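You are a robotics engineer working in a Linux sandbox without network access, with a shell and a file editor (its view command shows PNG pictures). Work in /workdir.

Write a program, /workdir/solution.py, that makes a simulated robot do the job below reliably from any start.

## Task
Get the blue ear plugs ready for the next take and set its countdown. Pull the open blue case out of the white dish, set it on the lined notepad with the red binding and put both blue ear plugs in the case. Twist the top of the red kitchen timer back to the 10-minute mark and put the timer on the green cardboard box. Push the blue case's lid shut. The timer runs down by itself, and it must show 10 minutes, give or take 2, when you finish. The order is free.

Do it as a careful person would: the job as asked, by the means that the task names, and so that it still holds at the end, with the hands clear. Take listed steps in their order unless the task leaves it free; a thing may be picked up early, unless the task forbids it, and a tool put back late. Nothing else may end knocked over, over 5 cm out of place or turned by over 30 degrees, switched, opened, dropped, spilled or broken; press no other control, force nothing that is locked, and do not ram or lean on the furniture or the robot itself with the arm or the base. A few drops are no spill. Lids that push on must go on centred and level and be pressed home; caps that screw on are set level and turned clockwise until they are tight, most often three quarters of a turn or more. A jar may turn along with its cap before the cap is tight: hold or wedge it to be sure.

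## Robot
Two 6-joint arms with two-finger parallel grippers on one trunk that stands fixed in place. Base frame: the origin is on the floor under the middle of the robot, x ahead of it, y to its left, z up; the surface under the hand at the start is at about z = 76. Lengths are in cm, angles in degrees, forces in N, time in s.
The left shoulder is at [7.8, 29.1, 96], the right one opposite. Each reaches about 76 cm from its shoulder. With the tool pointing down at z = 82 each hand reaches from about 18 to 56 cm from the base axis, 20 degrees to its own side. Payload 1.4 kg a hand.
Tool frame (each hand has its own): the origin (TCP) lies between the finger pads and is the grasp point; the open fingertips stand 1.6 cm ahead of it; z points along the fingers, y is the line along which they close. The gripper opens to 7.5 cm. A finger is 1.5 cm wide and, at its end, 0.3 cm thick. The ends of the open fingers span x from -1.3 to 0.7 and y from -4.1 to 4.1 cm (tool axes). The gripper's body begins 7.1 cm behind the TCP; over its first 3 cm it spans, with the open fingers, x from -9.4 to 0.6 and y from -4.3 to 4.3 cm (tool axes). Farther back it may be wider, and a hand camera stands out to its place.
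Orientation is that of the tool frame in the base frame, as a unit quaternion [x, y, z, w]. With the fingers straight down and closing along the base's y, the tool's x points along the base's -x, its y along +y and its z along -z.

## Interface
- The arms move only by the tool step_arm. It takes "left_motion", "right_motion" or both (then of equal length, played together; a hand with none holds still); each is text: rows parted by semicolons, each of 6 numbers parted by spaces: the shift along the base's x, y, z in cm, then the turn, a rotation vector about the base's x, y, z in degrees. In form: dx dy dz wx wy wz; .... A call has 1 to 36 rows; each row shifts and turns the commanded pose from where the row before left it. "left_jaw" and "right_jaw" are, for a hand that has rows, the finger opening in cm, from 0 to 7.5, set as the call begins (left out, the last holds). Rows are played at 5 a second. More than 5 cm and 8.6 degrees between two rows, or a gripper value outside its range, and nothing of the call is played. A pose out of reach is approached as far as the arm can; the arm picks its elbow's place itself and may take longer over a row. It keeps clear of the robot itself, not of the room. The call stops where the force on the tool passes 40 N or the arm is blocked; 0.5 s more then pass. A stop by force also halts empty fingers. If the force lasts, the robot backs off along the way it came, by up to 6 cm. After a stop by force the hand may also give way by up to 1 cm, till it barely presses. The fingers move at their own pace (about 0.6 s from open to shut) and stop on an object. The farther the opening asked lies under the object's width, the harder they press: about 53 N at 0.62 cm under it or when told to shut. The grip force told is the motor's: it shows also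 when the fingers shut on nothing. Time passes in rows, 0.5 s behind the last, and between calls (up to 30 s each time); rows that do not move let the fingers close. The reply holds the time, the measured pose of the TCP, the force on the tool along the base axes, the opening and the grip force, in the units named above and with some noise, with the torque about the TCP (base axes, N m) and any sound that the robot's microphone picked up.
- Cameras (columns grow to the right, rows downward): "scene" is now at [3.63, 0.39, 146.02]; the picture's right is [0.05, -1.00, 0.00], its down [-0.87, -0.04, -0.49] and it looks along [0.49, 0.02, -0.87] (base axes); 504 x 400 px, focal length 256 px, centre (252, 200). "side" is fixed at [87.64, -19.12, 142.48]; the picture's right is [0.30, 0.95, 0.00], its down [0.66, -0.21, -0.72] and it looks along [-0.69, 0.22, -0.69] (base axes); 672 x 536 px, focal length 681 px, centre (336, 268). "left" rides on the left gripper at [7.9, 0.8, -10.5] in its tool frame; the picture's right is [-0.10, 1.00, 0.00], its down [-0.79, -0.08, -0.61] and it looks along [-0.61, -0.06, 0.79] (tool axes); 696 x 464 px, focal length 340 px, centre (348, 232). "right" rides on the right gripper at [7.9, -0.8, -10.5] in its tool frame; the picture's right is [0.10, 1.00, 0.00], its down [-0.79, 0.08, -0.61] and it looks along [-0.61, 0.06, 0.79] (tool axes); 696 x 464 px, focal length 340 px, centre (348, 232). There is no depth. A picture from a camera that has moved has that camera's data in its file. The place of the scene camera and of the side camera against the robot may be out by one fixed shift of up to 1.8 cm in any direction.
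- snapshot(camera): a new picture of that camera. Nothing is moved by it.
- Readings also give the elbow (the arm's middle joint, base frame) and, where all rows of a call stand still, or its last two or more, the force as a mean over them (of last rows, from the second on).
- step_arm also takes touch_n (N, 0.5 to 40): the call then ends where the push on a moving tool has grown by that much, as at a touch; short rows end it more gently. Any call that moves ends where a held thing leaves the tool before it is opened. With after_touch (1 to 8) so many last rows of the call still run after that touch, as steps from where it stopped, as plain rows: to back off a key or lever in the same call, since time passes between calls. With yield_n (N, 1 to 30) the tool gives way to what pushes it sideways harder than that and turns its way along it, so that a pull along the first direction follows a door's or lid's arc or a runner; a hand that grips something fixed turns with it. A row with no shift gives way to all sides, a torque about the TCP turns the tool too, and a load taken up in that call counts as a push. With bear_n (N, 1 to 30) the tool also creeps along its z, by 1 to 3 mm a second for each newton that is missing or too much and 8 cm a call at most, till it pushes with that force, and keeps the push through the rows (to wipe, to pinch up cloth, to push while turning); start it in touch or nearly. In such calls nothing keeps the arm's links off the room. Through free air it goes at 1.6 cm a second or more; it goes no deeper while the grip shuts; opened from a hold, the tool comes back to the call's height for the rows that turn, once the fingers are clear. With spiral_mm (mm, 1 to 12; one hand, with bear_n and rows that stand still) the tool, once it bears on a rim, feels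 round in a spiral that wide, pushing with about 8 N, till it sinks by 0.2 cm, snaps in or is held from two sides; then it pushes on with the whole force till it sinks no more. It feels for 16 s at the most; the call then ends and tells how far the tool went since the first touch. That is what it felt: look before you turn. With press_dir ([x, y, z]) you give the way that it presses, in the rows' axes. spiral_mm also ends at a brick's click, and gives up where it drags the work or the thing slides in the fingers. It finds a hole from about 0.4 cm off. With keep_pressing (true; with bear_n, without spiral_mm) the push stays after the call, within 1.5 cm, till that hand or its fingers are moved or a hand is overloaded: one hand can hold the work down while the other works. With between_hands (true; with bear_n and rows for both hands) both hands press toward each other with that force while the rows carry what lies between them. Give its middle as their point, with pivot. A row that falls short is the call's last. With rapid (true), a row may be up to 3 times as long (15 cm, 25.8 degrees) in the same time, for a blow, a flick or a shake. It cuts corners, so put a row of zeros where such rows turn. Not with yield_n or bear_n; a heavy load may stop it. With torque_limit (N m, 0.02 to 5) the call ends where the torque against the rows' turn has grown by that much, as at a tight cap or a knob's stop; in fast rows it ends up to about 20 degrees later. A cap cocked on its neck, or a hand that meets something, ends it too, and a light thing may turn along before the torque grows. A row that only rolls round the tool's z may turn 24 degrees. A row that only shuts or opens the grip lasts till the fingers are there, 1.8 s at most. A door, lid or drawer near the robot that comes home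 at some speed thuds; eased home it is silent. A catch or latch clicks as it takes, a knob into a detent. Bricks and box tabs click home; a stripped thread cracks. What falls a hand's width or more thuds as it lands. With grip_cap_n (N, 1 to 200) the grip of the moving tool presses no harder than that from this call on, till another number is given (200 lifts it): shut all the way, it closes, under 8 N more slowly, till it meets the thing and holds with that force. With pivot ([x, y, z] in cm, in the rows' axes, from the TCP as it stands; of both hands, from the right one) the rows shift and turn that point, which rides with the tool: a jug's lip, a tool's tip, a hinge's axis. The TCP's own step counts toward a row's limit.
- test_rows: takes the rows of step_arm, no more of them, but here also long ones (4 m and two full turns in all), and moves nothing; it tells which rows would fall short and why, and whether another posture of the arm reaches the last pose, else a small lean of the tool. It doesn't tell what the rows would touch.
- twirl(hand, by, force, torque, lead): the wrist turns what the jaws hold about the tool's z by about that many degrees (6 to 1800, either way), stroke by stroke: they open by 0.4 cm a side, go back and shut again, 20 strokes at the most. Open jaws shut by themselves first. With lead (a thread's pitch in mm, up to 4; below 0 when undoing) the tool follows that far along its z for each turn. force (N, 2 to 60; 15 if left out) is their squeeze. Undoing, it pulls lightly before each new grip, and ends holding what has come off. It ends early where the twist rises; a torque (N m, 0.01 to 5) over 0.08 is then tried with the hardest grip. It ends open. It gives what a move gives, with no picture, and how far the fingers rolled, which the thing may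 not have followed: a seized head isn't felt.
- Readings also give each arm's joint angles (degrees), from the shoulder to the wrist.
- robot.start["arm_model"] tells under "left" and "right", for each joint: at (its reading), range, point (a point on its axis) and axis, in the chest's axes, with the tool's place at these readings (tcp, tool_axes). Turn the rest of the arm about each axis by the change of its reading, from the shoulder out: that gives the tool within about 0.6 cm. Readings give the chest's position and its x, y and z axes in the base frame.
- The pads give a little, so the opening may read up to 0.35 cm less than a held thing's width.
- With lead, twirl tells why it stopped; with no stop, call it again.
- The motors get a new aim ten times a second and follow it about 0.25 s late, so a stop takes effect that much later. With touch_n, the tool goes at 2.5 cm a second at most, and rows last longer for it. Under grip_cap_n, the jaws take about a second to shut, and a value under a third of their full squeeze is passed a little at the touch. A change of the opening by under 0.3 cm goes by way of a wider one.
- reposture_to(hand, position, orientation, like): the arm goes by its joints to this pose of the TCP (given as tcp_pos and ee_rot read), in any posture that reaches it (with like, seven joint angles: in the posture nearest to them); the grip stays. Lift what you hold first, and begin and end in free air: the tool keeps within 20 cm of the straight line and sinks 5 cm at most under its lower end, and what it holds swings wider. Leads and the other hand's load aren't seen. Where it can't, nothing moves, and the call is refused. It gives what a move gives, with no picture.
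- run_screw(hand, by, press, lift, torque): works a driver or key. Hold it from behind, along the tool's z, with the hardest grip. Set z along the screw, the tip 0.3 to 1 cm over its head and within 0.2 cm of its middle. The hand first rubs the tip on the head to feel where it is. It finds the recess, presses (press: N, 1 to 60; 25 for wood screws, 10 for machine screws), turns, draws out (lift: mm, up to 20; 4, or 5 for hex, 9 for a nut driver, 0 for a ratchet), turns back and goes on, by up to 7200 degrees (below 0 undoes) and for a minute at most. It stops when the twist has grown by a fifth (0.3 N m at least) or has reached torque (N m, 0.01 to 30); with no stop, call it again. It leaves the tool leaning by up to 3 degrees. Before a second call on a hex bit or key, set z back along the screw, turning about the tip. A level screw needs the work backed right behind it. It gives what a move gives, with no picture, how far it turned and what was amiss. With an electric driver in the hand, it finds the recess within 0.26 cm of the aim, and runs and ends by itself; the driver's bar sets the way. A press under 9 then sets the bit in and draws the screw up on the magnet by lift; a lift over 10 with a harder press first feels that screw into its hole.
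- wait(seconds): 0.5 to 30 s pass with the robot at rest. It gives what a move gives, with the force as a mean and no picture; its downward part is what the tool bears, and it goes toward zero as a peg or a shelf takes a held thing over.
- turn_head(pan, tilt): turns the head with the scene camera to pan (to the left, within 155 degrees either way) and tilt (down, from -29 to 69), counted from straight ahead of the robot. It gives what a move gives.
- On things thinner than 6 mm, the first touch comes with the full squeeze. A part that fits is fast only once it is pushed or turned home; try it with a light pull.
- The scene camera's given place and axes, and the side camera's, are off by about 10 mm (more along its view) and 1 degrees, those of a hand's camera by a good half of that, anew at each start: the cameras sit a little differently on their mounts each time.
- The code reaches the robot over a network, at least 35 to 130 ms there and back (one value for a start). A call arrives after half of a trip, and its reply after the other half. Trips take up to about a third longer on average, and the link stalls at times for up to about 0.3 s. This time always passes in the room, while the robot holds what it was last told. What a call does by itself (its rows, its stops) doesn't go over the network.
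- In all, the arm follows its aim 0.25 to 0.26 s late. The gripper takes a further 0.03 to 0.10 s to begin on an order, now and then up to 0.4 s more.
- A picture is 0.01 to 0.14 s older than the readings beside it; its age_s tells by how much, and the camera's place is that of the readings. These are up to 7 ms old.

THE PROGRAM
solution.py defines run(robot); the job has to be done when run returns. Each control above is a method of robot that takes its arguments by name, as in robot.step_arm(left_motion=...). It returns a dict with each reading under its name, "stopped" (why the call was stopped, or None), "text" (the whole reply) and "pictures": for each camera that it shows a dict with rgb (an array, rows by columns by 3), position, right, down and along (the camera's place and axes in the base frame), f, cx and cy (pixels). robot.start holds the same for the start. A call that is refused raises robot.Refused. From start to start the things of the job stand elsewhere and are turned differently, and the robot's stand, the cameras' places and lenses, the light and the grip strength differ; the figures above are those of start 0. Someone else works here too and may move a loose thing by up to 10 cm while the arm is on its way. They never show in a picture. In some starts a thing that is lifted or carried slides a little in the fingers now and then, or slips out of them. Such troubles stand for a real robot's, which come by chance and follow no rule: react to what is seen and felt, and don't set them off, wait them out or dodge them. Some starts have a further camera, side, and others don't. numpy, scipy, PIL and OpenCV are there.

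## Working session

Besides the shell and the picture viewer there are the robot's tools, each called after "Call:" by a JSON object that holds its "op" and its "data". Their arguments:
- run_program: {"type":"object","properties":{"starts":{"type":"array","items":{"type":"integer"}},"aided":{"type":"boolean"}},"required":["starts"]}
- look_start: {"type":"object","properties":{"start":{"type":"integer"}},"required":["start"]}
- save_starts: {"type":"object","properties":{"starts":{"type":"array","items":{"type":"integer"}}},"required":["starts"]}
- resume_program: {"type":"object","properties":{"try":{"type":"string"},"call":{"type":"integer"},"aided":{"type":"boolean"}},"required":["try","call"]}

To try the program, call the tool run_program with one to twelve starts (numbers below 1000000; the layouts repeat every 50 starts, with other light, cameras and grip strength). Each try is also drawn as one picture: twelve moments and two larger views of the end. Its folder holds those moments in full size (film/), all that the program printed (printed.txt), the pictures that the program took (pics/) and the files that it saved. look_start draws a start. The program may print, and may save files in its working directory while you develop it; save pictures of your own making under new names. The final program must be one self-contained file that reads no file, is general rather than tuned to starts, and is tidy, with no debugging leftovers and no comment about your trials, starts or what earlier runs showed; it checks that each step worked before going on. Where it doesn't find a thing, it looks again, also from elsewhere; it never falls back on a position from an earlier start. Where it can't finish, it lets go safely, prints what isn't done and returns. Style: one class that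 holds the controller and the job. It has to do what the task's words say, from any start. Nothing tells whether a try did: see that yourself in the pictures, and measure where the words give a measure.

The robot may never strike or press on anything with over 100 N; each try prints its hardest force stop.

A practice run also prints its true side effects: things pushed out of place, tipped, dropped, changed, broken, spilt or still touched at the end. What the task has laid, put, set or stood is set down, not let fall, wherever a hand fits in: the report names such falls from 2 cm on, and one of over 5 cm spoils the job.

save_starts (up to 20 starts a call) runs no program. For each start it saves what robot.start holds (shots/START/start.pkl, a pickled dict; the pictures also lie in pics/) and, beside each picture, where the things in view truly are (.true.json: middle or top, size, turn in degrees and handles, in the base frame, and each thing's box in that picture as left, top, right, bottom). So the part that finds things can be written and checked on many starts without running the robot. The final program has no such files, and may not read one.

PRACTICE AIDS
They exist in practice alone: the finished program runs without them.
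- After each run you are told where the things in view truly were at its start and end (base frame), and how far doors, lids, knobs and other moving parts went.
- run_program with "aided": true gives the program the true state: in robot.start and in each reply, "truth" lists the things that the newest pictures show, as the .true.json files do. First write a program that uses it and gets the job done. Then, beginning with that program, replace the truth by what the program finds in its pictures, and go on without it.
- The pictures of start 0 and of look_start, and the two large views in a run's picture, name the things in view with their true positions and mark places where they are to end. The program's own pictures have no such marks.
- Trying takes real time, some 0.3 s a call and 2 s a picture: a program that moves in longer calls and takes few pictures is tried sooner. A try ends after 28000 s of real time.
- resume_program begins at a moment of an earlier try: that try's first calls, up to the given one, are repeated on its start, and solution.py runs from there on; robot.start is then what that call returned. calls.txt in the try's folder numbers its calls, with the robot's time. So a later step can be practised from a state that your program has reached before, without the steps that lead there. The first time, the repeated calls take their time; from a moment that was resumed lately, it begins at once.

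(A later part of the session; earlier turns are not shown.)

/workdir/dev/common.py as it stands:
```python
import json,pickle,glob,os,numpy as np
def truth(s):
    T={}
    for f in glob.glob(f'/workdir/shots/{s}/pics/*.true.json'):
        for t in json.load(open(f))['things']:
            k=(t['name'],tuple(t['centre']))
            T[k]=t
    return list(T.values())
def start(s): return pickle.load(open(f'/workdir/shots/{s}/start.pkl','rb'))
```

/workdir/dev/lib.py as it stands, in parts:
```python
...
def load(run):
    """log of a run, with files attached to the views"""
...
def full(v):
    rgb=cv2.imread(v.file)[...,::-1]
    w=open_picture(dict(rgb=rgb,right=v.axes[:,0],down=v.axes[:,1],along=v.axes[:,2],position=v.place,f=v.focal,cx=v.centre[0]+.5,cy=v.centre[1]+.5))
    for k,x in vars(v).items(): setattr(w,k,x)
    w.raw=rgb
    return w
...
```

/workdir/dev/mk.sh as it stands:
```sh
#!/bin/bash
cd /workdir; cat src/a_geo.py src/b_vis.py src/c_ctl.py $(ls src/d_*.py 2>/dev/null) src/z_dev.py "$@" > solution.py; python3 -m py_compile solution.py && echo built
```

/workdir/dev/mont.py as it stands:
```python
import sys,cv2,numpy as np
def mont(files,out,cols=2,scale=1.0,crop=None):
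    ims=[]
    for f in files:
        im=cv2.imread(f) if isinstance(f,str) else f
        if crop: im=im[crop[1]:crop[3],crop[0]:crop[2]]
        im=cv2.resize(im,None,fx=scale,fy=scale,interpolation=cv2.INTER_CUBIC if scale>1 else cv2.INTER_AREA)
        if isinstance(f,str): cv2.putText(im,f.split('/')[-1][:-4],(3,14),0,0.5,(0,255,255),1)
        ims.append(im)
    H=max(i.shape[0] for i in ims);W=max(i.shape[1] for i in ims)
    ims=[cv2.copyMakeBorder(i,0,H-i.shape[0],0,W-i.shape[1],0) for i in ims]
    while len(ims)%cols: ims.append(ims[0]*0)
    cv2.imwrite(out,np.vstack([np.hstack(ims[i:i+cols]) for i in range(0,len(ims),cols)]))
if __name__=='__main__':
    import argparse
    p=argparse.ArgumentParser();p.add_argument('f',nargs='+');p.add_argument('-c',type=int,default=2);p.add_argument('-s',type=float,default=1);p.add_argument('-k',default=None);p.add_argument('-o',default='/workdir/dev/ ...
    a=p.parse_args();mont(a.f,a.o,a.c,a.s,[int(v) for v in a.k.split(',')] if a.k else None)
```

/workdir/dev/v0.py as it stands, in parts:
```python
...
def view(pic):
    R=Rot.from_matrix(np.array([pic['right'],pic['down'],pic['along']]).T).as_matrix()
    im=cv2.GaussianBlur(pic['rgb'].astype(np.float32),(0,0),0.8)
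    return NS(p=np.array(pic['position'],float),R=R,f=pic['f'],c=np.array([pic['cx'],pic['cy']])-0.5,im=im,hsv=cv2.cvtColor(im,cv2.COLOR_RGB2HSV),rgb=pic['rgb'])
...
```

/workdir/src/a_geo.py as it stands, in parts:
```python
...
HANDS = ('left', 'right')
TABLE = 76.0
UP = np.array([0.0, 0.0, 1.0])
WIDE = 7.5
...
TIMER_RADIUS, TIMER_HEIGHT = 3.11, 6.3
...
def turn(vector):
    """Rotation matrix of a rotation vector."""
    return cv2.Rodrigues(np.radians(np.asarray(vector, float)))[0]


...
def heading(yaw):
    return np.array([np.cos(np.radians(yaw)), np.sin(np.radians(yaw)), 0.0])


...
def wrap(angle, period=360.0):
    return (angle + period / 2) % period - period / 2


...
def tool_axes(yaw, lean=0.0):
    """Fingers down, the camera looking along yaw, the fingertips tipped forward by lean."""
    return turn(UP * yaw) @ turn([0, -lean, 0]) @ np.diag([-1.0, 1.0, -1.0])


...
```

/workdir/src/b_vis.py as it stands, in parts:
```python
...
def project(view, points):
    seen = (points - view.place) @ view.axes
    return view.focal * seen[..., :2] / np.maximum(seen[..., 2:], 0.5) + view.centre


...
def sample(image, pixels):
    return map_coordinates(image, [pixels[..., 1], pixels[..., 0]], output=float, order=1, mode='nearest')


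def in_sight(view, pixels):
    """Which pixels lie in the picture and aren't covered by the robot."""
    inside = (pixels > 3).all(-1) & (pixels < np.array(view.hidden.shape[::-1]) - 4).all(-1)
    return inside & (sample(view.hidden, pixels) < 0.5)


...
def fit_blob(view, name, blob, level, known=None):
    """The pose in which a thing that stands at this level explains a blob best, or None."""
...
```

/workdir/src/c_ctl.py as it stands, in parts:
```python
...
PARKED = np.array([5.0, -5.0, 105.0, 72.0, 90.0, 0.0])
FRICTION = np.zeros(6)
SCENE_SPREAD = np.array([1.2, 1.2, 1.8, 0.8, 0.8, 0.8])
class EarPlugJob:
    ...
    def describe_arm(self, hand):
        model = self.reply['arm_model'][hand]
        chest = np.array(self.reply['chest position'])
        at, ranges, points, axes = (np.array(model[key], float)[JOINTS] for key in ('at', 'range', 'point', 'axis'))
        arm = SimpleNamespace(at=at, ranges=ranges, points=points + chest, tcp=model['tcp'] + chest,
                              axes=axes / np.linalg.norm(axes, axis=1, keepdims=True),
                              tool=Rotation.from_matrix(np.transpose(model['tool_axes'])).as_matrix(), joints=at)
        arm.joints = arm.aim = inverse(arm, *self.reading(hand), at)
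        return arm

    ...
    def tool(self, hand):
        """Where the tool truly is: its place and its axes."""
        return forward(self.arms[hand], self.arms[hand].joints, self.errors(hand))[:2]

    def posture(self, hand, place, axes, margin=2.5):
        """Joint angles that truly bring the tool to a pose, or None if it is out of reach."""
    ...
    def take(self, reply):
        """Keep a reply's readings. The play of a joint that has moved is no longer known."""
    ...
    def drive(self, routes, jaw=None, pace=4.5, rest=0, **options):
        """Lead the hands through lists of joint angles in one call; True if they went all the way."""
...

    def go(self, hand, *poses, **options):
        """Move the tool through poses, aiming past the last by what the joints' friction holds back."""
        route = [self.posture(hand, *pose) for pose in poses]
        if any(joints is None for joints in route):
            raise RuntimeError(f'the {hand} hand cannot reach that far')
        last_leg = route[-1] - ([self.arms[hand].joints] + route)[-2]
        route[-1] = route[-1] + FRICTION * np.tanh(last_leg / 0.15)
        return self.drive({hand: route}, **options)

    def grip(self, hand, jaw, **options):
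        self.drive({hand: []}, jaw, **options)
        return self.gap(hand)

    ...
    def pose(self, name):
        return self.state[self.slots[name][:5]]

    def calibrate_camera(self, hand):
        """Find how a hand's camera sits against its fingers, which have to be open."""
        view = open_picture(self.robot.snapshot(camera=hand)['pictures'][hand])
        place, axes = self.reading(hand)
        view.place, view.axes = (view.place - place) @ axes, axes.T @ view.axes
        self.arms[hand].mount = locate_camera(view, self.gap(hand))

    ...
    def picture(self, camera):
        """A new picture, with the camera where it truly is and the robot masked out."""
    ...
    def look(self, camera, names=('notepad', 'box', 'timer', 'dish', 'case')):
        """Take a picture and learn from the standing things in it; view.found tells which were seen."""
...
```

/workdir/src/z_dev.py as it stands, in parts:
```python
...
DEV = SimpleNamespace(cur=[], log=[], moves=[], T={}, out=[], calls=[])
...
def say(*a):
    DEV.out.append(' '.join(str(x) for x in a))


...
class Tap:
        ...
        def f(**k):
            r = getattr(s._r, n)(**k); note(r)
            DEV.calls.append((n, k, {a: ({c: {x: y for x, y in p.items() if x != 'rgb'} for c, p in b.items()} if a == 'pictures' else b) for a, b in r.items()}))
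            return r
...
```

View /workdir/dev/m.png

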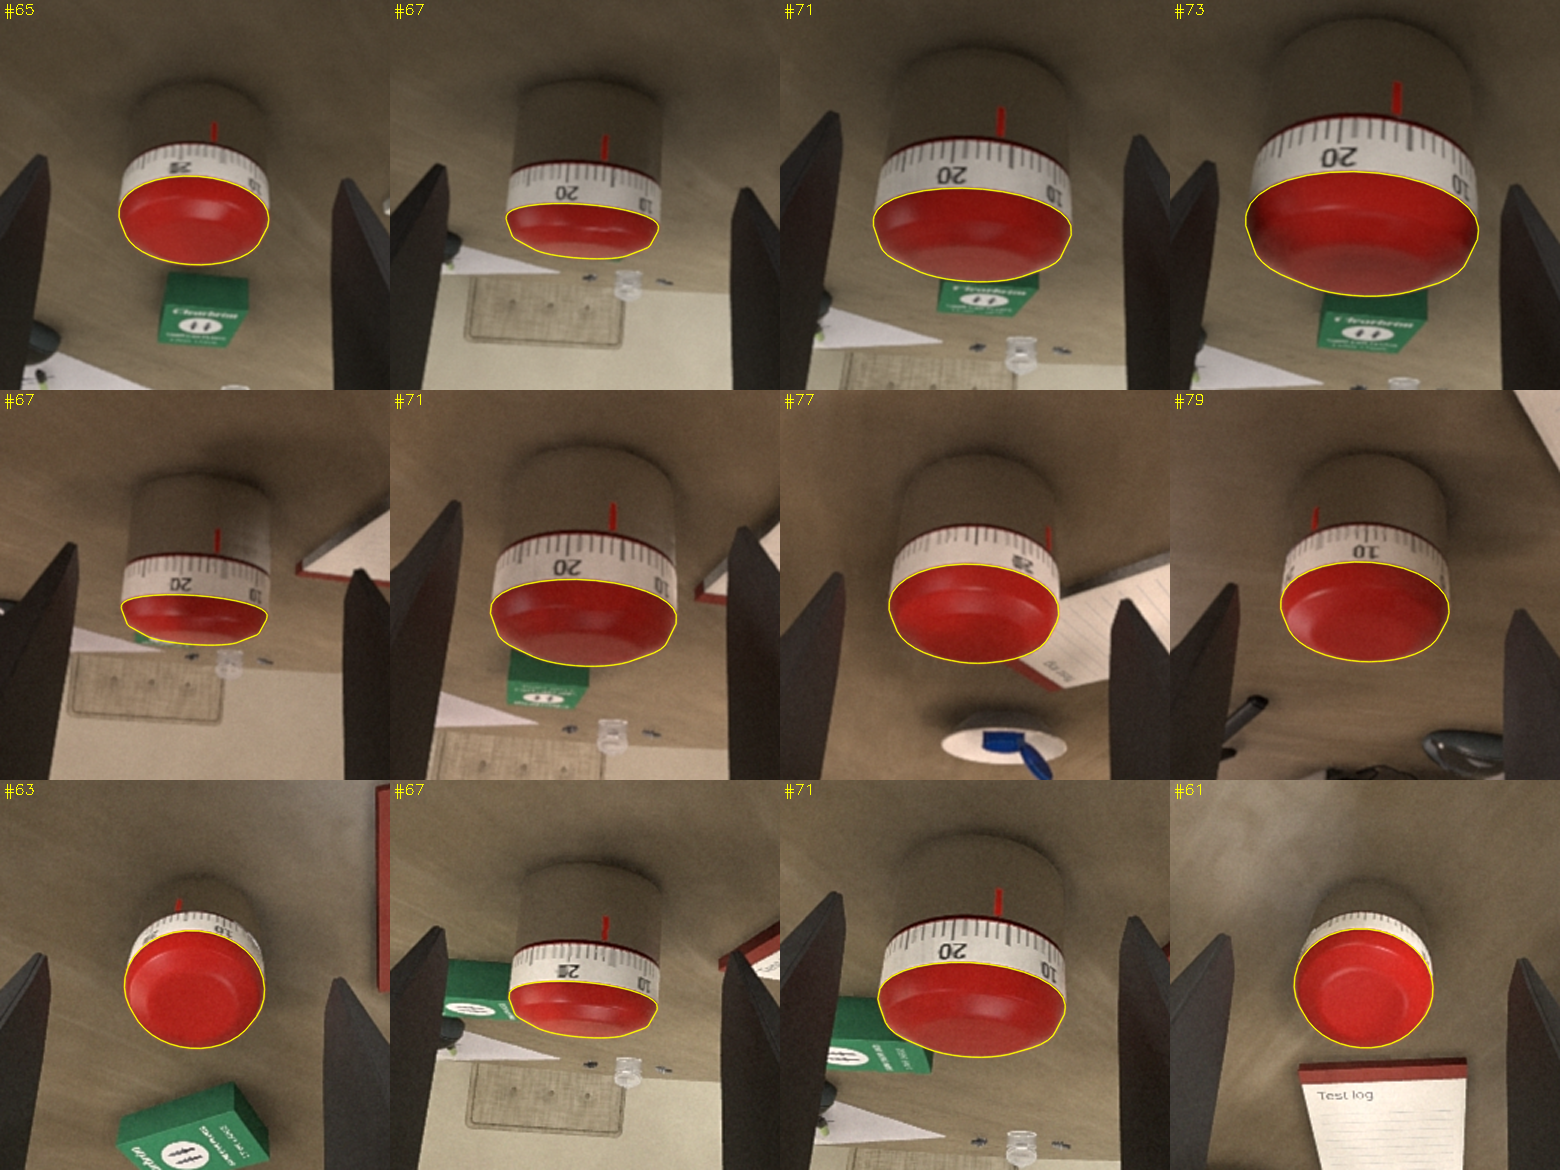

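View /workdir/dev/m2.png

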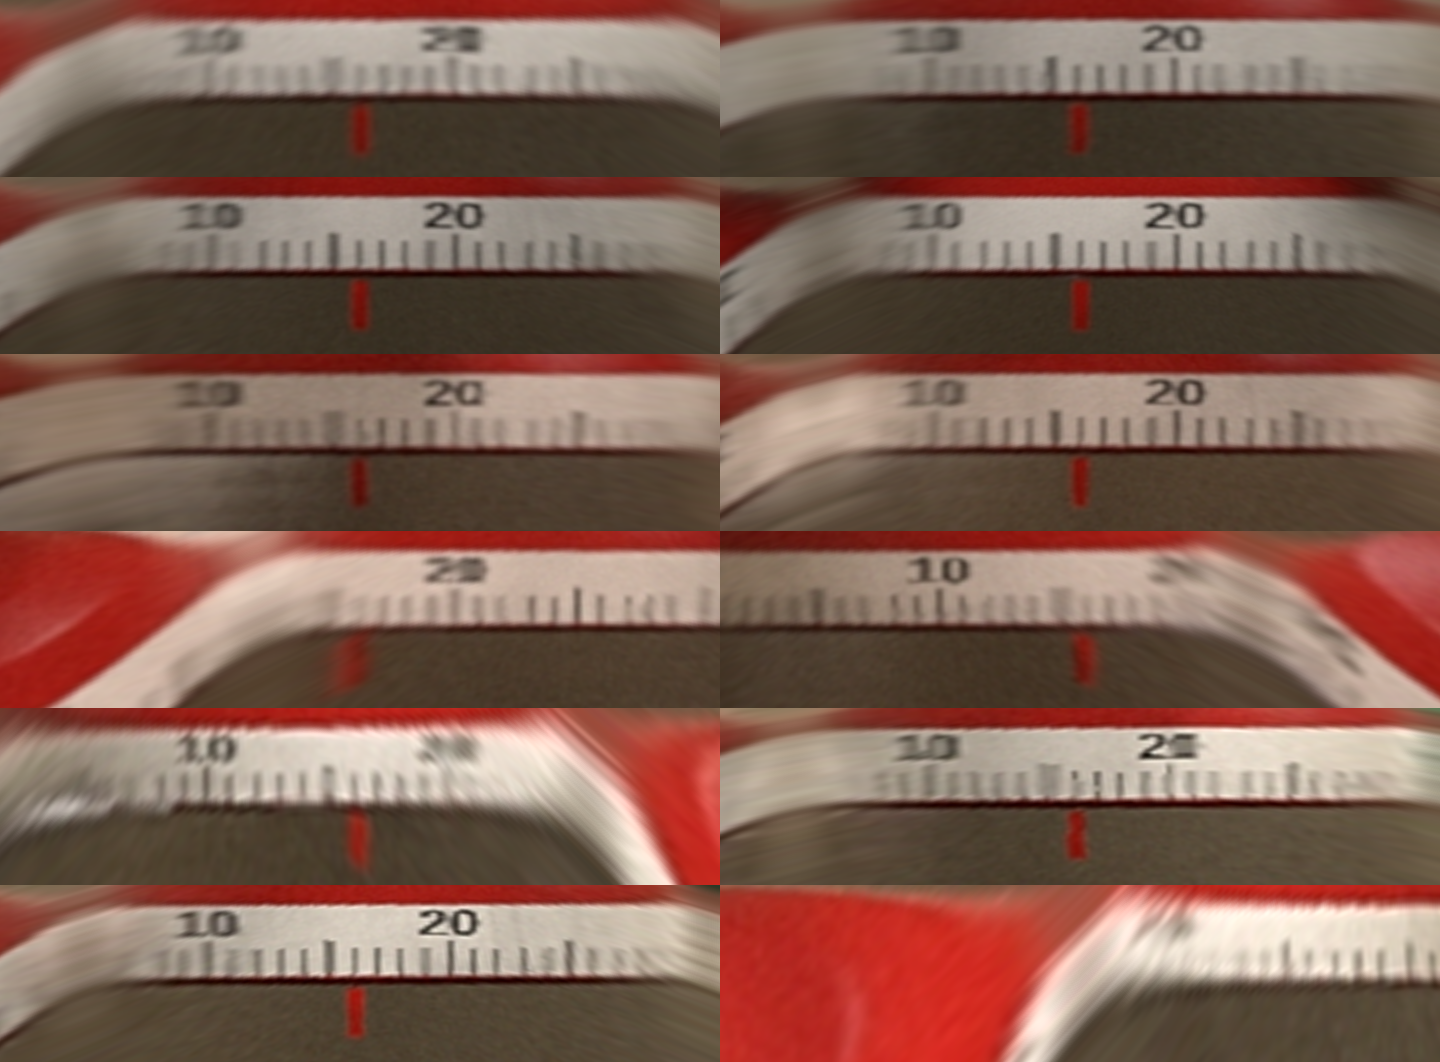

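```bash
cd /workdir; cat >> src/b_vis.py <<'EOF'
# ---------------------------------------------------------------- the timer's scale

STROKES = ['26 15 03 11 20 31 43 35 26', '05 26 20 00 40', '05 16 36 45 44 01 00 40',
           '05 16 36 45 44 23 42 41 30 10 01', '30 36 02 42', '46 06 03 14 34 43 41 30 10 01']
SCALE_YAWS, SCALE_HEIGHTS = np.arange(0, 360, 0.5), np.arange(3.82, 5.12, 0.025)


def printed_scale():
    """The ink of the dial's band, unrolled: a tick for each minute and a number for each ten."""
    ink = np.zeros((4 * len(SCALE_HEIGHTS), 4 * len(SCALE_YAWS)), np.uint8)

    def stroke(points, width):
        pixels = (np.array(points) - [-30, SCALE_HEIGHTS[0]]) * [8, 160] + 1.5
        cv2.polylines(ink, [np.round(pixels).astype(np.int32)], False, 255, width)

    for minute in range(-5, 56):
        stroke([(6 * minute, 3.7), (6 * minute, 4.27 if minute % 5 else 4.41)], 4 if minute % 5 else 6)
    for minute in range(0, 60, 10):
        for place, digit in enumerate(str(minute)):
            left = 6 * minute + 7.7 * (place - len(str(minute)) / 2) + 1.05
            stroke([(left + 1.4 * int(x), 4.575 + 0.076 * int(y)) for x, y in STROKES[int(digit)].split()], 10)
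    ink = cv2.resize(ink.astype(np.float32), None, fx=0.25, fy=0.25, interpolation=cv2.INTER_AREA)
    return cv2.GaussianBlur(np.roll(ink, -60, axis=1), (0, 0), 1.0)


def read_dial(view, pose):
    """The minutes that the timer shows and the yaw of its index mark, each None if it can't be made out."""
    outward = np.array([heading(yaw) for yaw in SCALE_YAWS])

    def unrolled(heights):
        points = pose[:3] + (TIMER_RADIUS + 0.02) * outward + heights[:, None, None] * UP
        pixels = project(view, points)
        return np.dstack([sample(view.rgb[..., k], pixels) for k in range(3)]), in_sight(view, pixels).all(0)

    sight = (view.place - pose[:3] - TIMER_RADIUS * outward) * [1, 1, 0]
    facing = (sight * outward).sum(1) / np.linalg.norm(sight, axis=1)
    base, seen = unrolled(np.linspace(2.7, 3.3, 7))
    redness = np.median((base[..., 0] - base[..., 1]) / (base[..., 0] + 20), axis=0)
    ridge = gaussian_filter1d(redness, 2, mode='wrap') - np.maximum(np.roll(redness, 14), np.roll(redness, -14))
    ridge *= seen & (facing > 0.15)
    if ridge.max() < 0.13:
        return None, None
    mark = SCALE_YAWS[ridge.argmax()]

    band, seen = unrolled(SCALE_HEIGHTS)
    weight = np.clip(2 * facing - 0.5, 0, 1) * seen
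    paper = cv2.blur(cv2.dilate(band[..., 0], np.ones((1, 31), np.uint8)), (21, 1))
    dark, ink = 1 - band[..., 0] / (paper + 1), printed_scale()
    dark -= (dark @ weight)[:, None] / (weight.sum() + 1e-9)
    ink -= ink.mean(1, keepdims=True)

    def slide(first, second):
        return np.fft.irfft(np.fft.rfft(first) * np.fft.rfft(second).conj()).sum(0)

    match = slide(dark * weight, ink) / np.sqrt(slide(weight, ink ** 2) * (dark ** 2 * weight).sum() + 1e-9)
    zero = SCALE_YAWS[match.argmax()]
    rival = match[abs(wrap(SCALE_YAWS - zero)) > 20].max()
    read_dial.last = ridge.max(), match.max(), rival  #DEV
    sure = match.max() > 0.5 and match.max() > rival + 0.015 and facing[ridge.argmax()] > 0.45
    return ((mark - zero) % 360 / 6 if sure else None), mark


EOF
cd dev; cat > t.py <<'EOF'
from lib import *
for r in ('006_start25','006_start3','006_start22'):
    L=load(r)
    for v in L['views']:
        if 'timer' in v.found:
            v=full(v); f=fit_blob(v,'timer',v.found['timer'].blob,TABLE); read_dial.last=(0,0,0)
            m,k=read_dial(v,f.pose)
            print(r,v.n,v.camera,'d%.0f'%np.linalg.norm(v.place-f.pose[:3]),m and round(m*6-v.truth['dial']['now'],1),k,np.array(read_dial.last))
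cv2.imwrite('m.png',cv2.resize(255-printed_scale()[::-1],None,fx=2,fy=2))
EOF
python3 t.py
```

```text
006_start25 5 scene d78 None None [0 0 0]
006_start25 7 right d38 None 180.5 [0.26 0.4  0.36]
006_start25 13 left d31 1.7 182.5 [0.5  0.57 0.55]
006_start25 21 left d44 None None [0 0 0]
006_start25 25 left d43 None None [0 0 0]
006_start25 50 left d31 None None [0 0 0]
006_start25 59 right d35 None 179.5 [0.28 0.49 0.46]
006_start25 61 right d27 None None [0 0 0]
006_start25 63 right d27 None 180.5 [0.44 0.64 0.63]
006_start25 65 right d25 None 180.0 [0.48 0.64 0.64]
006_start25 67 right d23 0.1 180.0 [0.5  0.7  0.68]
006_start25 69 right d23 0.2 180.0 [0.51 0.7  0.68]
006_start25 71 right d19 -0.1 180.0 [0.53 0.78 0.75]
006_start25 73 right d17 0.5 180.5 [0.56 0.79 0.76]
006_start25 75 right d19 0.1 180.5 [0.54 0.76 0.75]
006_start25 77 right d21 None 178.0 [0.3  0.61 0.58]
006_start25 79 right d22 0.7 181.0 [0.46 0.69 0.63]
006_start3 5 scene d80 None None [0 0 0]
006_start3 11 left d36 None None [0 0 0]
006_start3 13 left d27 None 180.0 [0.47 0.65 0.64]
006_start3 21 left d43 None None [0 0 0]
006_start3 25 left d42 None None [0 0 0]
006_start3 40 left d48 None None [0 0 0]
006_start3 48 left d22 None None [0 0 0]
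006_start3 54 left d26 None 180.0 [0.44 0.26 0.25]
006_start3 59 right d36 178.0 178.5 [0.25 0.5  0.47]
006_start3 61 right d28 None None [0 0 0]
006_start3 63 right d27 None 180.5 [0.41 0.64 0.63]
006_start3 65 right d25 None 180.0 [0.41 0.64 0.63]
006_start3 67 right d24 None 180.0 [0.41 0.68 0.66]
006_start3 69 right d20 -0.4 179.5 [0.43 0.7  0.68]
006_start3 71 right d20 0.3 180.0 [0.46 0.75 0.73]
006_start3 73 right d17 0.4 180.5 [0.51 0.77 0.74]
006_start3 75 right d20 None 180.5 [0.48 0.77 0.75]
006_start3 77 right d22 None 178.0 [0.24 0.57 0.52]
006_start3 79 right d22 0.6 181.0 [0.42 0.69 0.66]
006_start22 5 scene d77 None None [0 0 0]
006_start22 7 right d41 None 178.0 [0.24 0.38 0.34]
006_start22 13 left d28 0.1 179.0 [0.51 0.63 0.61]
006_start22 21 left d44 None None [0 0 0]
006_start22 25 left d42 None None [0 0 0]
006_start22 40 left d50 None None [0 0 0]
006_start22 42 left d47 None None [0 0 0]
006_start22 54 left d40 None None [0 0 0]
006_start22 59 right d36 179.2 178.5 [0.31 0.52 0.48]
006_start22 61 right d28 None None [0 0 0]
006_start22 63 right d27 0.8 179.5 [0.45 0.66 0.64]
006_start22 65 right d25 None 179.0 [0.45 0.67 0.66]
006_start22 67 right d24 0.2 179.0 [0.5  0.68 0.65]
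006_start22 69 right d24 0.3 179.0 [0.49 0.69 0.67]
006_start22 71 right d20 0.5 179.0 [0.52 0.75 0.72]
006_start22 73 right d18 0.1 179.0 [0.55 0.76 0.73]
006_start22 75 right d20 0.2 179.0 [0.54 0.74 0.72]
006_start22 77 right d22 179.0 178.0 [0.31 0.58 0.56]
006_start22 79 right d22 0.8 180.0 [0.46 0.69 0.63][ WARN:0@2.903] global loadsave.cpp:1063 imwrite_ Unsupported depth image for selected encoder is fallbacked to CV_8U.
```

```bash
cd /workdir/dev; cat > t.py <<'EOF'
from lib import *
st=[]
ink=printed_scale()
for r,n in (('006_start25',73),('006_start3',73),('006_start22',73),('006_start22',79),('006_start22',77)):
    L=load(r);v=full(L['by'][n]); p=fit_blob(v,'timer',v.found['timer'].blob,TABLE).pose
    m,k=read_dial(v,p); zero=k-v.truth['dial']['now']
    P=p[:3]+np.array([heading(x+zero) for x in SCALE_YAWS])*3.13+SCALE_HEIGHTS[:,None,None]*UP
    b=sample(v.rgb[...,0],project(v,P))[:,90:280];b=np.clip((b-b.min())/(np.percentile(b,90)-b.min()),0,1)*255
    i=255-ink[:,90:280]
    st.append(np.hstack([np.dstack([b,b,b]),np.dstack([b,b,i])])[::-1].astype(np.uint8))
st.append(np.dstack([255-np.hstack([np.roll(ink,30,1)[:,k*120:k*120+60] for k in range(6)])[::-1]]*3).astype(np.uint8))
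mont(st,'m.png',1,4)
EOF
python3 t.py
```

```text
(no output)
```

View /workdir/dev/m.png

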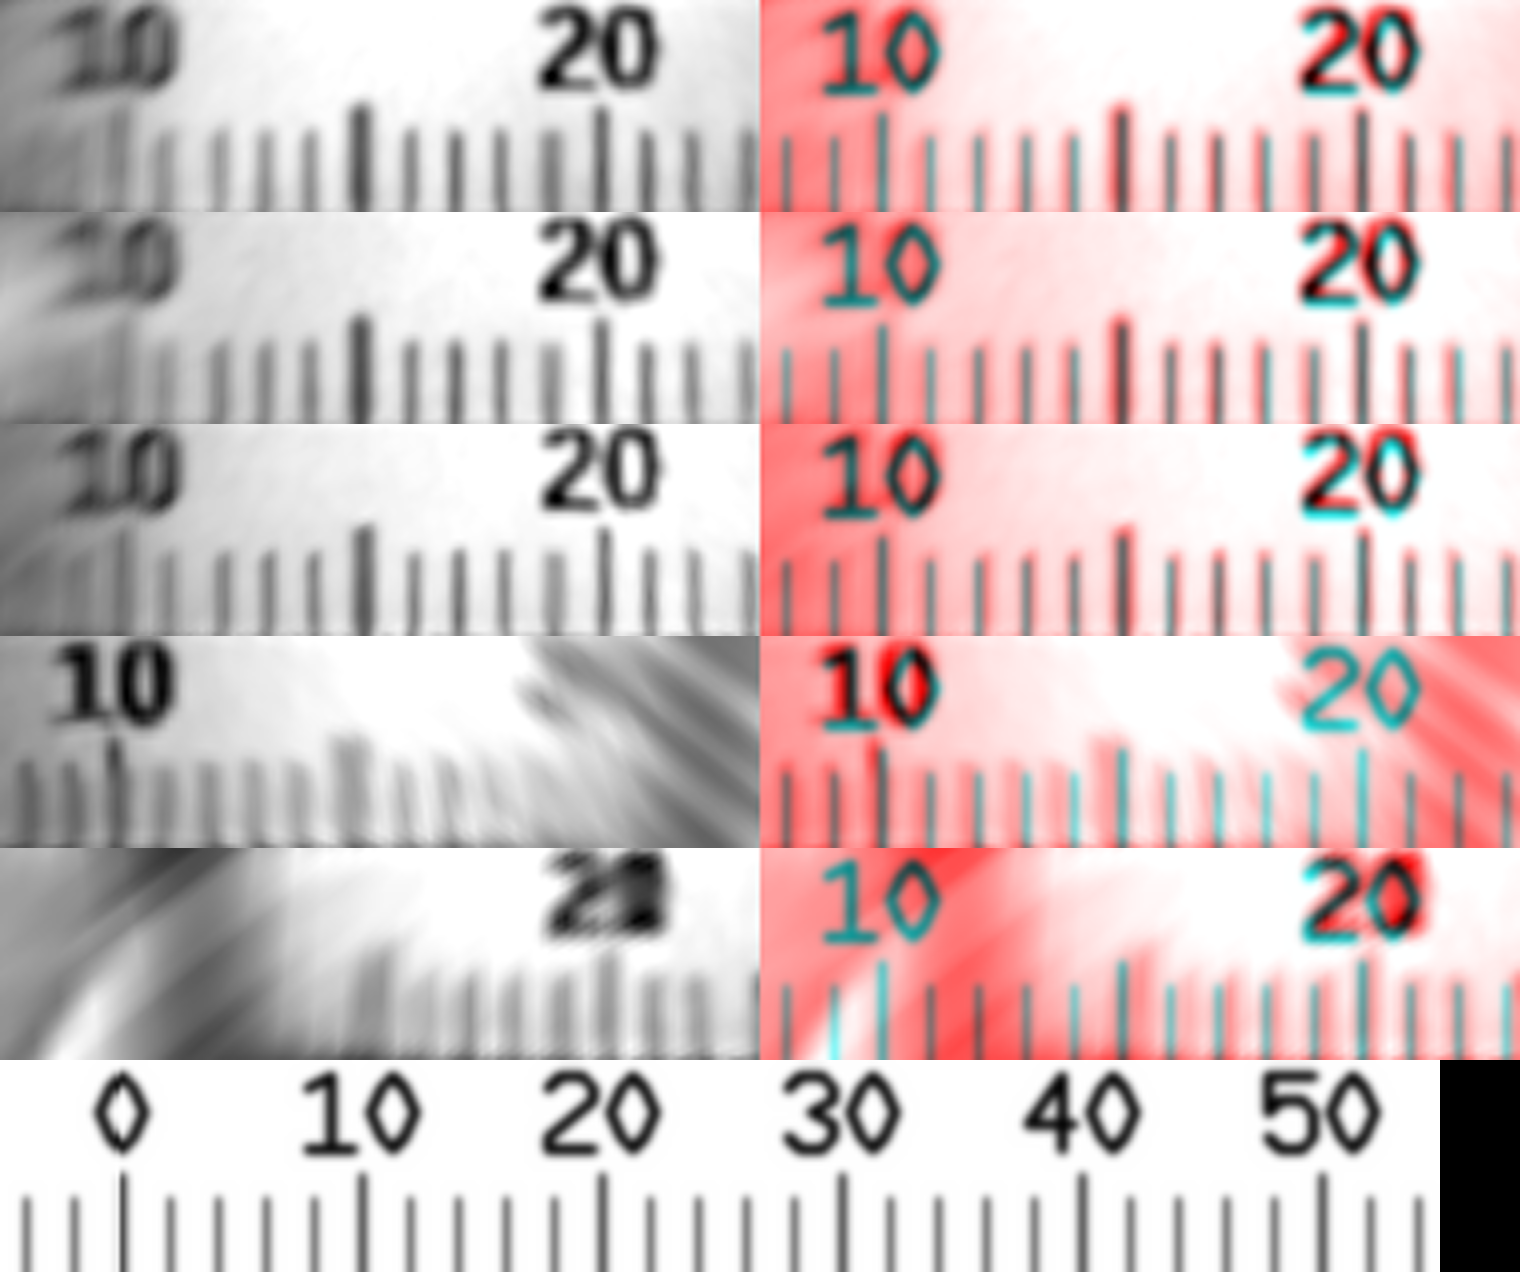

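```bash
cd /workdir; python3 - <<'EOF'
p='src/b_vis.py';s=open(p).read()
a=s.index("# ---------------------------------------------------------------- the timer's scale")
s=s[:a]+'''# ---------------------------------------------------------------- the timer's scale

STROKES = ['16 36 45 41 30 10 01 05 16', '05 26 20 00 40', '05 16 36 45 44 01 00 40',
           '05 16 36 45 44 23 42 41 30 10 01', '30 36 02 42', '46 06 03 14 34 43 41 30 10 01']
SCALE_YAWS, SCALE_HEIGHTS = np.arange(0, 360, 0.5), np.arange(3.82, 5.16, 0.025)


def printed_scale():
    """The ink of the dial's band, unrolled: a tick for each minute and a number for each ten."""
    ink = np.zeros((4 * len(SCALE_HEIGHTS), 4 * len(SCALE_YAWS)), np.float32)

    def stroke(points, width):
        pixels = (np.array(points) - [-30, SCALE_HEIGHTS[0]]) * [8, 160] + 1.5
        cv2.polylines(ink, [np.round(pixels).astype(np.int32)], False, 1.0, width)

    for minute in range(-5, 56):
        stroke([(6 * minute, 3.7), (6 * minute, 4.3 if minute % 5 else 4.45)], 4 if minute % 5 else 6)
    for minute in range(0, 60, 10):
        for place, digit in enumerate(str(minute)):
            left = 6 * minute + 7.6 * (place - len(str(minute)) / 2) + 1.2
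            stroke([(left + 1.3 * int(x), 4.6 + 0.075 * int(y)) for x, y in STROKES[int(digit)].split()], 10)
    ink = cv2.resize(ink, None, fx=0.25, fy=0.25, interpolation=cv2.INTER_AREA)
    return cv2.GaussianBlur(np.roll(ink, -60, axis=1), (0, 0), 1.7)


def read_dial(view, pose):
    """The yaw of the index mark, the minutes that it is past a number, and how well each of the six fits."""
    outward = np.array([heading(yaw) for yaw in SCALE_YAWS])
    sight = (view.place - pose[:3] - TIMER_RADIUS * outward) * [1, 1, 0]
    facing = (sight * outward).sum(1) / np.linalg.norm(sight, axis=1)

    def unrolled(heights):
        pixels = project(view, pose[:3] + (TIMER_RADIUS + 0.02) * outward + heights[:, None, None] * UP)
        return sample(view.rgb[..., 0], pixels), sample(view.rgb[..., 1], pixels), in_sight(view, pixels).all(0)

    red, green, seen = unrolled(np.linspace(2.7, 3.3, 7))
    redness = np.median((red - green) / (red + 20), axis=0)
    ridge = gaussian_filter1d(redness, 2, mode='wrap') - np.maximum(np.roll(redness, 14), np.roll(redness, -14))
    ridge *= seen & (facing > 0.15)
    reading = SimpleNamespace(mark=SCALE_YAWS[ridge.argmax()] if ridge.max() > 0.13 else None, past=None)
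    if reading.mark is None or facing[ridge.argmax()] < 0.45:
        return reading

    band, _, seen = unrolled(SCALE_HEIGHTS)
    weight = np.clip(2 * facing - 0.5, 0, 1) * seen
    paper = cv2.blur(cv2.morphologyEx(band, cv2.MORPH_CLOSE, np.ones((1, 37), np.uint8)), (9, 1))
    dark, ink = 1 - band / (paper + 1), printed_scale()
    wavy_dark = (dark - (dark @ weight)[:, None] / weight.sum()) * weight
    wavy_ink = ink - ink.mean(1, keepdims=True)
    match = np.fft.irfft(np.fft.rfft(wavy_dark) * np.fft.rfft(wavy_ink).conj()).sum(0)
    match /= np.sqrt((wavy_dark ** 2).sum() * (wavy_ink ** 2).sum() * weight.mean())
    reading.q = match.max()  #DEV
    if match.max() < 0.5:
        return reading

    reading.past = (reading.mark - SCALE_YAWS[match.argmax()]) / 6 % 10
    reading.tens = np.zeros(6)
    for ahead in (-1, 0, 1, 2):
        column = int(round(2 * (reading.mark - 6 * reading.past + 60 * ahead))) % len(SCALE_YAWS)
        patch = np.roll(dark, 20 - column, axis=1)[26:, :41].astype(np.float32)
        for tens in range(6):
            number = np.roll(ink, 16 - 120 * (tens + ahead), axis=1)[30:51, :33]
            likeness = cv2.matchTemplate(patch, number, cv2.TM_CCOEFF_NORMED).max()
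            reading.tens[tens] += weight[column] * max(likeness, 0) ** 2
    return reading


'''
open(p,'w').write(s)
EOF
cd dev; cat > t_dial.py <<'EOF'
from lib import *
for r in sys.argv[1:] or ('006_start25','006_start3','006_start22'):
    L=load(r)
    for v in L['views']:
        if 'timer' in getattr(v,'found',{}):
            v=full(v); f=fit_blob(v,'timer',v.found['timer'].blob,v.found['timer'].pose[2])
            R=read_dial(v,f.pose)
            if R.past is None: continue
            t=np.sort(R.tens)
            print(r,v.n,v.camera,'d%.0f'%np.linalg.norm(v.place-f.pose[:3]),round((R.past+10*R.tens.argmax())*6-v.truth.get('dial',{'now':0})['now'],1),R.mark,round(R.q,2),R.tens,round(t[-1]-t[-2],2))
EOF
python3 t_dial.py
```

```text
006_start25 13 left d31 1.2 182.0 0.72 [0.16 0.48 0.2  0.32 0.36 0.15] 0.12
006_start25 59 right d35 239.1 179.5 0.57 [0.12 0.08 0.12 0.12 0.04 0.45] 0.33
006_start25 63 right d27 0.7 180.5 0.87 [0.14 0.36 0.21 0.25 0.32 0.28] 0.04
006_start25 65 right d25 -0.1 180.0 0.77 [0.25 0.27 0.24 0.25 0.12 0.26] 0.01
006_start25 67 right d23 0.1 180.0 0.85 [0.47 0.81 0.49 0.24 0.22 0.15] 0.32
006_start25 69 right d23 0.2 180.0 0.85 [0.51 0.89 0.58 0.29 0.25 0.2 ] 0.31
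006_start25 71 right d19 -0.1 180.0 0.92 [0.53 0.98 0.65 0.38 0.28 0.19] 0.33
006_start25 73 right d17 0.5 180.5 0.9 [0.42 1.07 0.65 0.36 0.26 0.23] 0.42
006_start25 75 right d19 0.1 180.5 0.89 [0.5  0.87 0.64 0.39 0.3  0.22] 0.23
006_start25 79 right d21 0.7 181.0 0.78 [0.14 0.81 0.24 0.22 0.32 0.15] 0.49
006_start3 13 left d27 0.7 180.0 0.86 [0.16 0.44 0.29 0.29 0.34 0.28] 0.1
006_start3 54 left d26 -60.1 180.5 0.65 [0.22 0.21 0.22 0.21 0.1  0.2 ] 0.0
006_start3 59 right d35 239.0 179.0 0.58 [0.08 0.06 0.19 0.19 0.04 0.27] 0.07
006_start3 63 right d27 0.6 180.5 0.86 [0.19 0.34 0.22 0.29 0.32 0.29] 0.02
006_start3 65 right d25 0.3 180.0 0.77 [0.23 0.26 0.24 0.22 0.09 0.18] 0.02
006_start3 67 right d24 0.4 180.0 0.82 [0.41 0.72 0.43 0.28 0.18 0.25] 0.3
006_start3 69 right d20 -0.4 179.5 0.86 [0.58 0.99 0.57 0.37 0.3  0.2 ] 0.41
006_start3 71 right d20 -0.2 180.0 0.88 [0.41 0.82 0.6  0.41 0.24 0.18] 0.21
006_start3 73 right d17 0.4 180.5 0.9 [0.44 0.97 0.59 0.34 0.23 0.2 ] 0.38
006_start3 75 right d20 0.0 180.5 0.9 [0.44 0.81 0.62 0.41 0.3  0.18] 0.19
006_start3 79 right d22 1.1 181.0 0.78 [0.17 0.73 0.22 0.23 0.4  0.21] 0.33
006_start22 13 left d28 0.1 179.0 0.79 [0.15 0.62 0.3  0.32 0.36 0.25] 0.26
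006_start22 59 right d36 239.2 178.5 0.6 [0.09 0.08 0.23 0.27 0.07 0.33] 0.06
006_start22 63 right d27 0.8 179.5 0.89 [0.17 0.49 0.29 0.28 0.32 0.3 ] 0.17
006_start22 65 right d25 0.5 179.0 0.81 [0.22 0.48 0.32 0.26 0.16 0.22] 0.16
006_start22 67 right d24 0.2 179.0 0.83 [0.23 0.58 0.28 0.29 0.12 0.2 ] 0.29
006_start22 69 right d23 0.3 179.0 0.84 [0.24 0.6  0.31 0.3  0.11 0.18] 0.29
006_start22 71 right d20 0.5 179.0 0.91 [0.4  1.09 0.67 0.4  0.35 0.2 ] 0.42
006_start22 73 right d18 0.1 179.0 0.9 [0.51 1.2  0.68 0.41 0.31 0.25] 0.52
006_start22 75 right d20 0.2 179.0 0.89 [0.41 1.02 0.64 0.43 0.31 0.22] 0.38
006_start22 77 right d22 -1.0 178.0 0.66 [0.27 0.34 0.3  0.19 0.07 0.29] 0.03
006_start22 79 right d22 0.8 180.0 0.78 [0.15 0.91 0.25 0.25 0.41 0.2 ] 0.49
```

```bash
cd /workdir; python3 - <<'EOF'
p='src/c_ctl.py';s=open(p).read()
s=s.replace("FRICTION = np.zeros(6)","FRICTION = np.array([0.27, 0.62, 0.45, 0.35, 0.33, 0.25])")
s=s.replace("as_matrix(), joints=at)","as_matrix(),\n                              friction=FRICTION.copy(), sag=np.zeros(6))")
a=s.index("    def go(self");b=s.index("    def grip(self")
s=s[:a]+'''    def route(self, hand, poses):
        route = [self.posture(hand, *pose) for pose in poses]
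        if any(joints is None for joints in route):
            raise RuntimeError(f'the {hand} hand cannot reach that far')
        return route

    def go(self, hand, *poses, **options):
        """Move the tool through poses. Friction holds each joint short of its aim; slow moves learn by how much."""
        arm, route = self.arms[hand], self.route(hand, poses)
        last_leg = route[-1] - ([arm.joints] + route)[-2]
        way = np.sign(last_leg) * (abs(last_leg) > 0.02)
        route[-1] = route[-1] + arm.sag + way * arm.friction
        whole = self.drive({hand: route}, **options)
        if whole and options.get('pace', 5) < 1.5:
            short = (arm.aim - arm.joints - arm.sag - way * arm.friction) * abs(way)
            arm.sag = np.clip(arm.sag + 0.65 * short, -1.5, 1.5)
            arm.friction = np.clip(arm.friction + 0.3 * way * short, 0.3 * FRICTION, 2.5 * FRICTION)
            DEV.moves.append(('learn', last_leg, way, short, arm.sag, arm.friction))  #DEV
        return whole

    def settle(self, hand, place, axes, tolerance=0.06, tries=4, **options):
        """Close in on a nearby pose; True if the tool got there."""
        for _ in range(tries):
            if not self.go(hand, (place, axes), pace=1.0, **options):
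                return False
            if np.linalg.norm(self.tool(hand)[0] - place) < tolerance:
                return True
        return False

'''+s[b:]
open(p,'w').write(s)
EOF
cat > dev/ex5.py <<'EOF'


def survey(j):
    j.take(j.robot.turn_head(pan=0, tilt=58))
    j.drive({h: [PARKED] for h in HANDS}, WIDE, rest=1)
    for h in HANDS: j.calibrate_camera(h)
    j.look('scene')
    for h in HANDS: j.look(h)

def experiment(j):
    survey(j); c = j.pose('case'); rng = np.random.default_rng(0)
    R = tool_axes(-30, 10); p0 = np.r_[c[:2], 86] - heading(-30) * 6
    j.go('left', (p0, R)); j.look('left')
    for i in range(26):
        p = p0 + rng.uniform(-1, 1, 3) * (1.5 if i % 2 else 0.4) if i % 4 != 2 else j.tool('left')[0] + rng.uniform(-.25, .25, 3)
        if i % 4 != 2: R = turn(rng.uniform(-2, 2, 3)) @ tool_axes(-30, 10)
        for k in range(4):
            j.go('left', (p, R), pace=1.0, rest=int(i > 12))
            m = DEV.moves[-1]; say('  ', i, k, 'err', j.tool('left')[0] - p, 'leg', m[1], 'short', m[3], 'sag', m[4], 'F', m[5])
            if np.linalg.norm(j.tool('left')[0] - p) < 0.05: break
        v = j.picture('left')
        if i % 5 == 0:
            j.take(j.robot.wait(seconds=2)); say('   after wait', j.tool('left')[0] - p)
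EOF
dev/mk.sh dev/ex5.py
```

```text
built
```

Call:
{"op": "run_program", "data": {"starts": [25], "aided": true}}

```text
start 25: the program ran to its end; ended at 126 s after 136 calls; force stops 0; side effects: none; picture: runs/007_start25/film.png
truly, at the start (base frame, cm): ear plug case middle [50.0, 9.0, 77.6], turned -90.0 degrees; test log pad middle [35.1, 4.5, 76.3], turned -7.0 degrees; two-flange ear plug middle [21.8, 7.4, 76.6], turned -17.0 degrees; two-flange ear plug middle [25.5, 4.2, 76.6], turned 6.0 degrees; dial middle [36.0, -15.0, 80.8], turned to 104.2 degrees (shut 0.0, open 355.0); kitchen timer middle [36.0, -15.0, 77.7], turned -90.0 degrees; large ear plug box middle [56.2, -10.2, 77.3], turned 95.0 degrees; ear plug case lid middle [46.7, 9.0, 80.1], turned to 120.0 degrees (shut 0.0, open 170.0); drying dish middle [50.0, 9.0, 77.2], turned -90.0 degrees; table tripod middle [50.1, -42.8, 94.2], turned -90.0 degrees
truly, at the end (base frame, cm): ear plug case middle [50.0, 9.0, 77.6], turned -90.0 degrees; test log pad middle [35.1, 4.5, 76.3], turned -7.0 degrees; two-flange ear plug middle [21.8, 7.4, 76.6], turned -17.0 degrees; two-flange ear plug middle [25.5, 4.2, 76.6], turned 6.0 degrees; dial middle [36.0, -15.0, 80.8], turned to 91.6 degrees (shut 0.0, open 355.0); kitchen timer middle [36.0, -15.0, 77.7], turned -90.0 degrees; large ear plug box middle [56.2, -10.2, 77.3], turned 95.0 degrees; ear plug case lid middle [46.7, 9.0, 80.1], turned to 120.0 degrees (shut 0.0, open 170.0); drying dish middle [50.0, 9.0, 77.2], turned -90.0 degrees; table tripod middle [50.1, -42.8, 94.2], turned -90.0 degrees; mobile phone middle [45.3, -50.5, 108.4], turned -112.0 degrees; camera swivel arm middle [50.6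, -43.5, 114.3], turned to -0.0 degrees (shut -90.0, open 90.0); camera head middle [50.3, -44.6, 114.6], turned to -0.0 degrees (shut -45.0, open 45.0); camera cable middle [61.4, -38.1, 89.2]; laptop power plug middle [66.3, -31.8, 83.8], turned -154.0 degrees; right mouse button middle [64.8, -25.4, 78.5], slid to -0.0 (shut 0.0, open 0.1)
truly, parts that move: dial turns from 0 (shut) to 355 (open) degrees: 104.2 at the start, 91.6 to 104.2 on the way, 91.6 at the end; ear plug case lid turns from 0 (shut) to 170 (open) degrees: 120 at the start, 120 to 120 on the way, 120 at the end; right mouse button slides from 0 (shut) to 1 (open) mm: -0 at the start, -0 to -0 on the way, -0 at the end; mouse wheel turns from 0 (shut) to 360 (open) degrees: -0 at the start, -0 to -0 on the way, -0 at the end; left mouse button slides from 0 (shut) to 1 (open) mm: -0 at the start, -0 to -0 on the way, -0 at the end; delete key slides from 0 (shut) to 1 (open) mm: -0 at the start, -0 to -0 on the way, -0 at the end; camera swivel arm turns from -90 (shut) to 90 (open) degrees: -0 at the start, -0 to -0 on the way, -0 at the end; camera head turns from -45 (shut) to 45 (open) degrees: -0 at the start, -0 to -0 on the way, -0 at the end
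```

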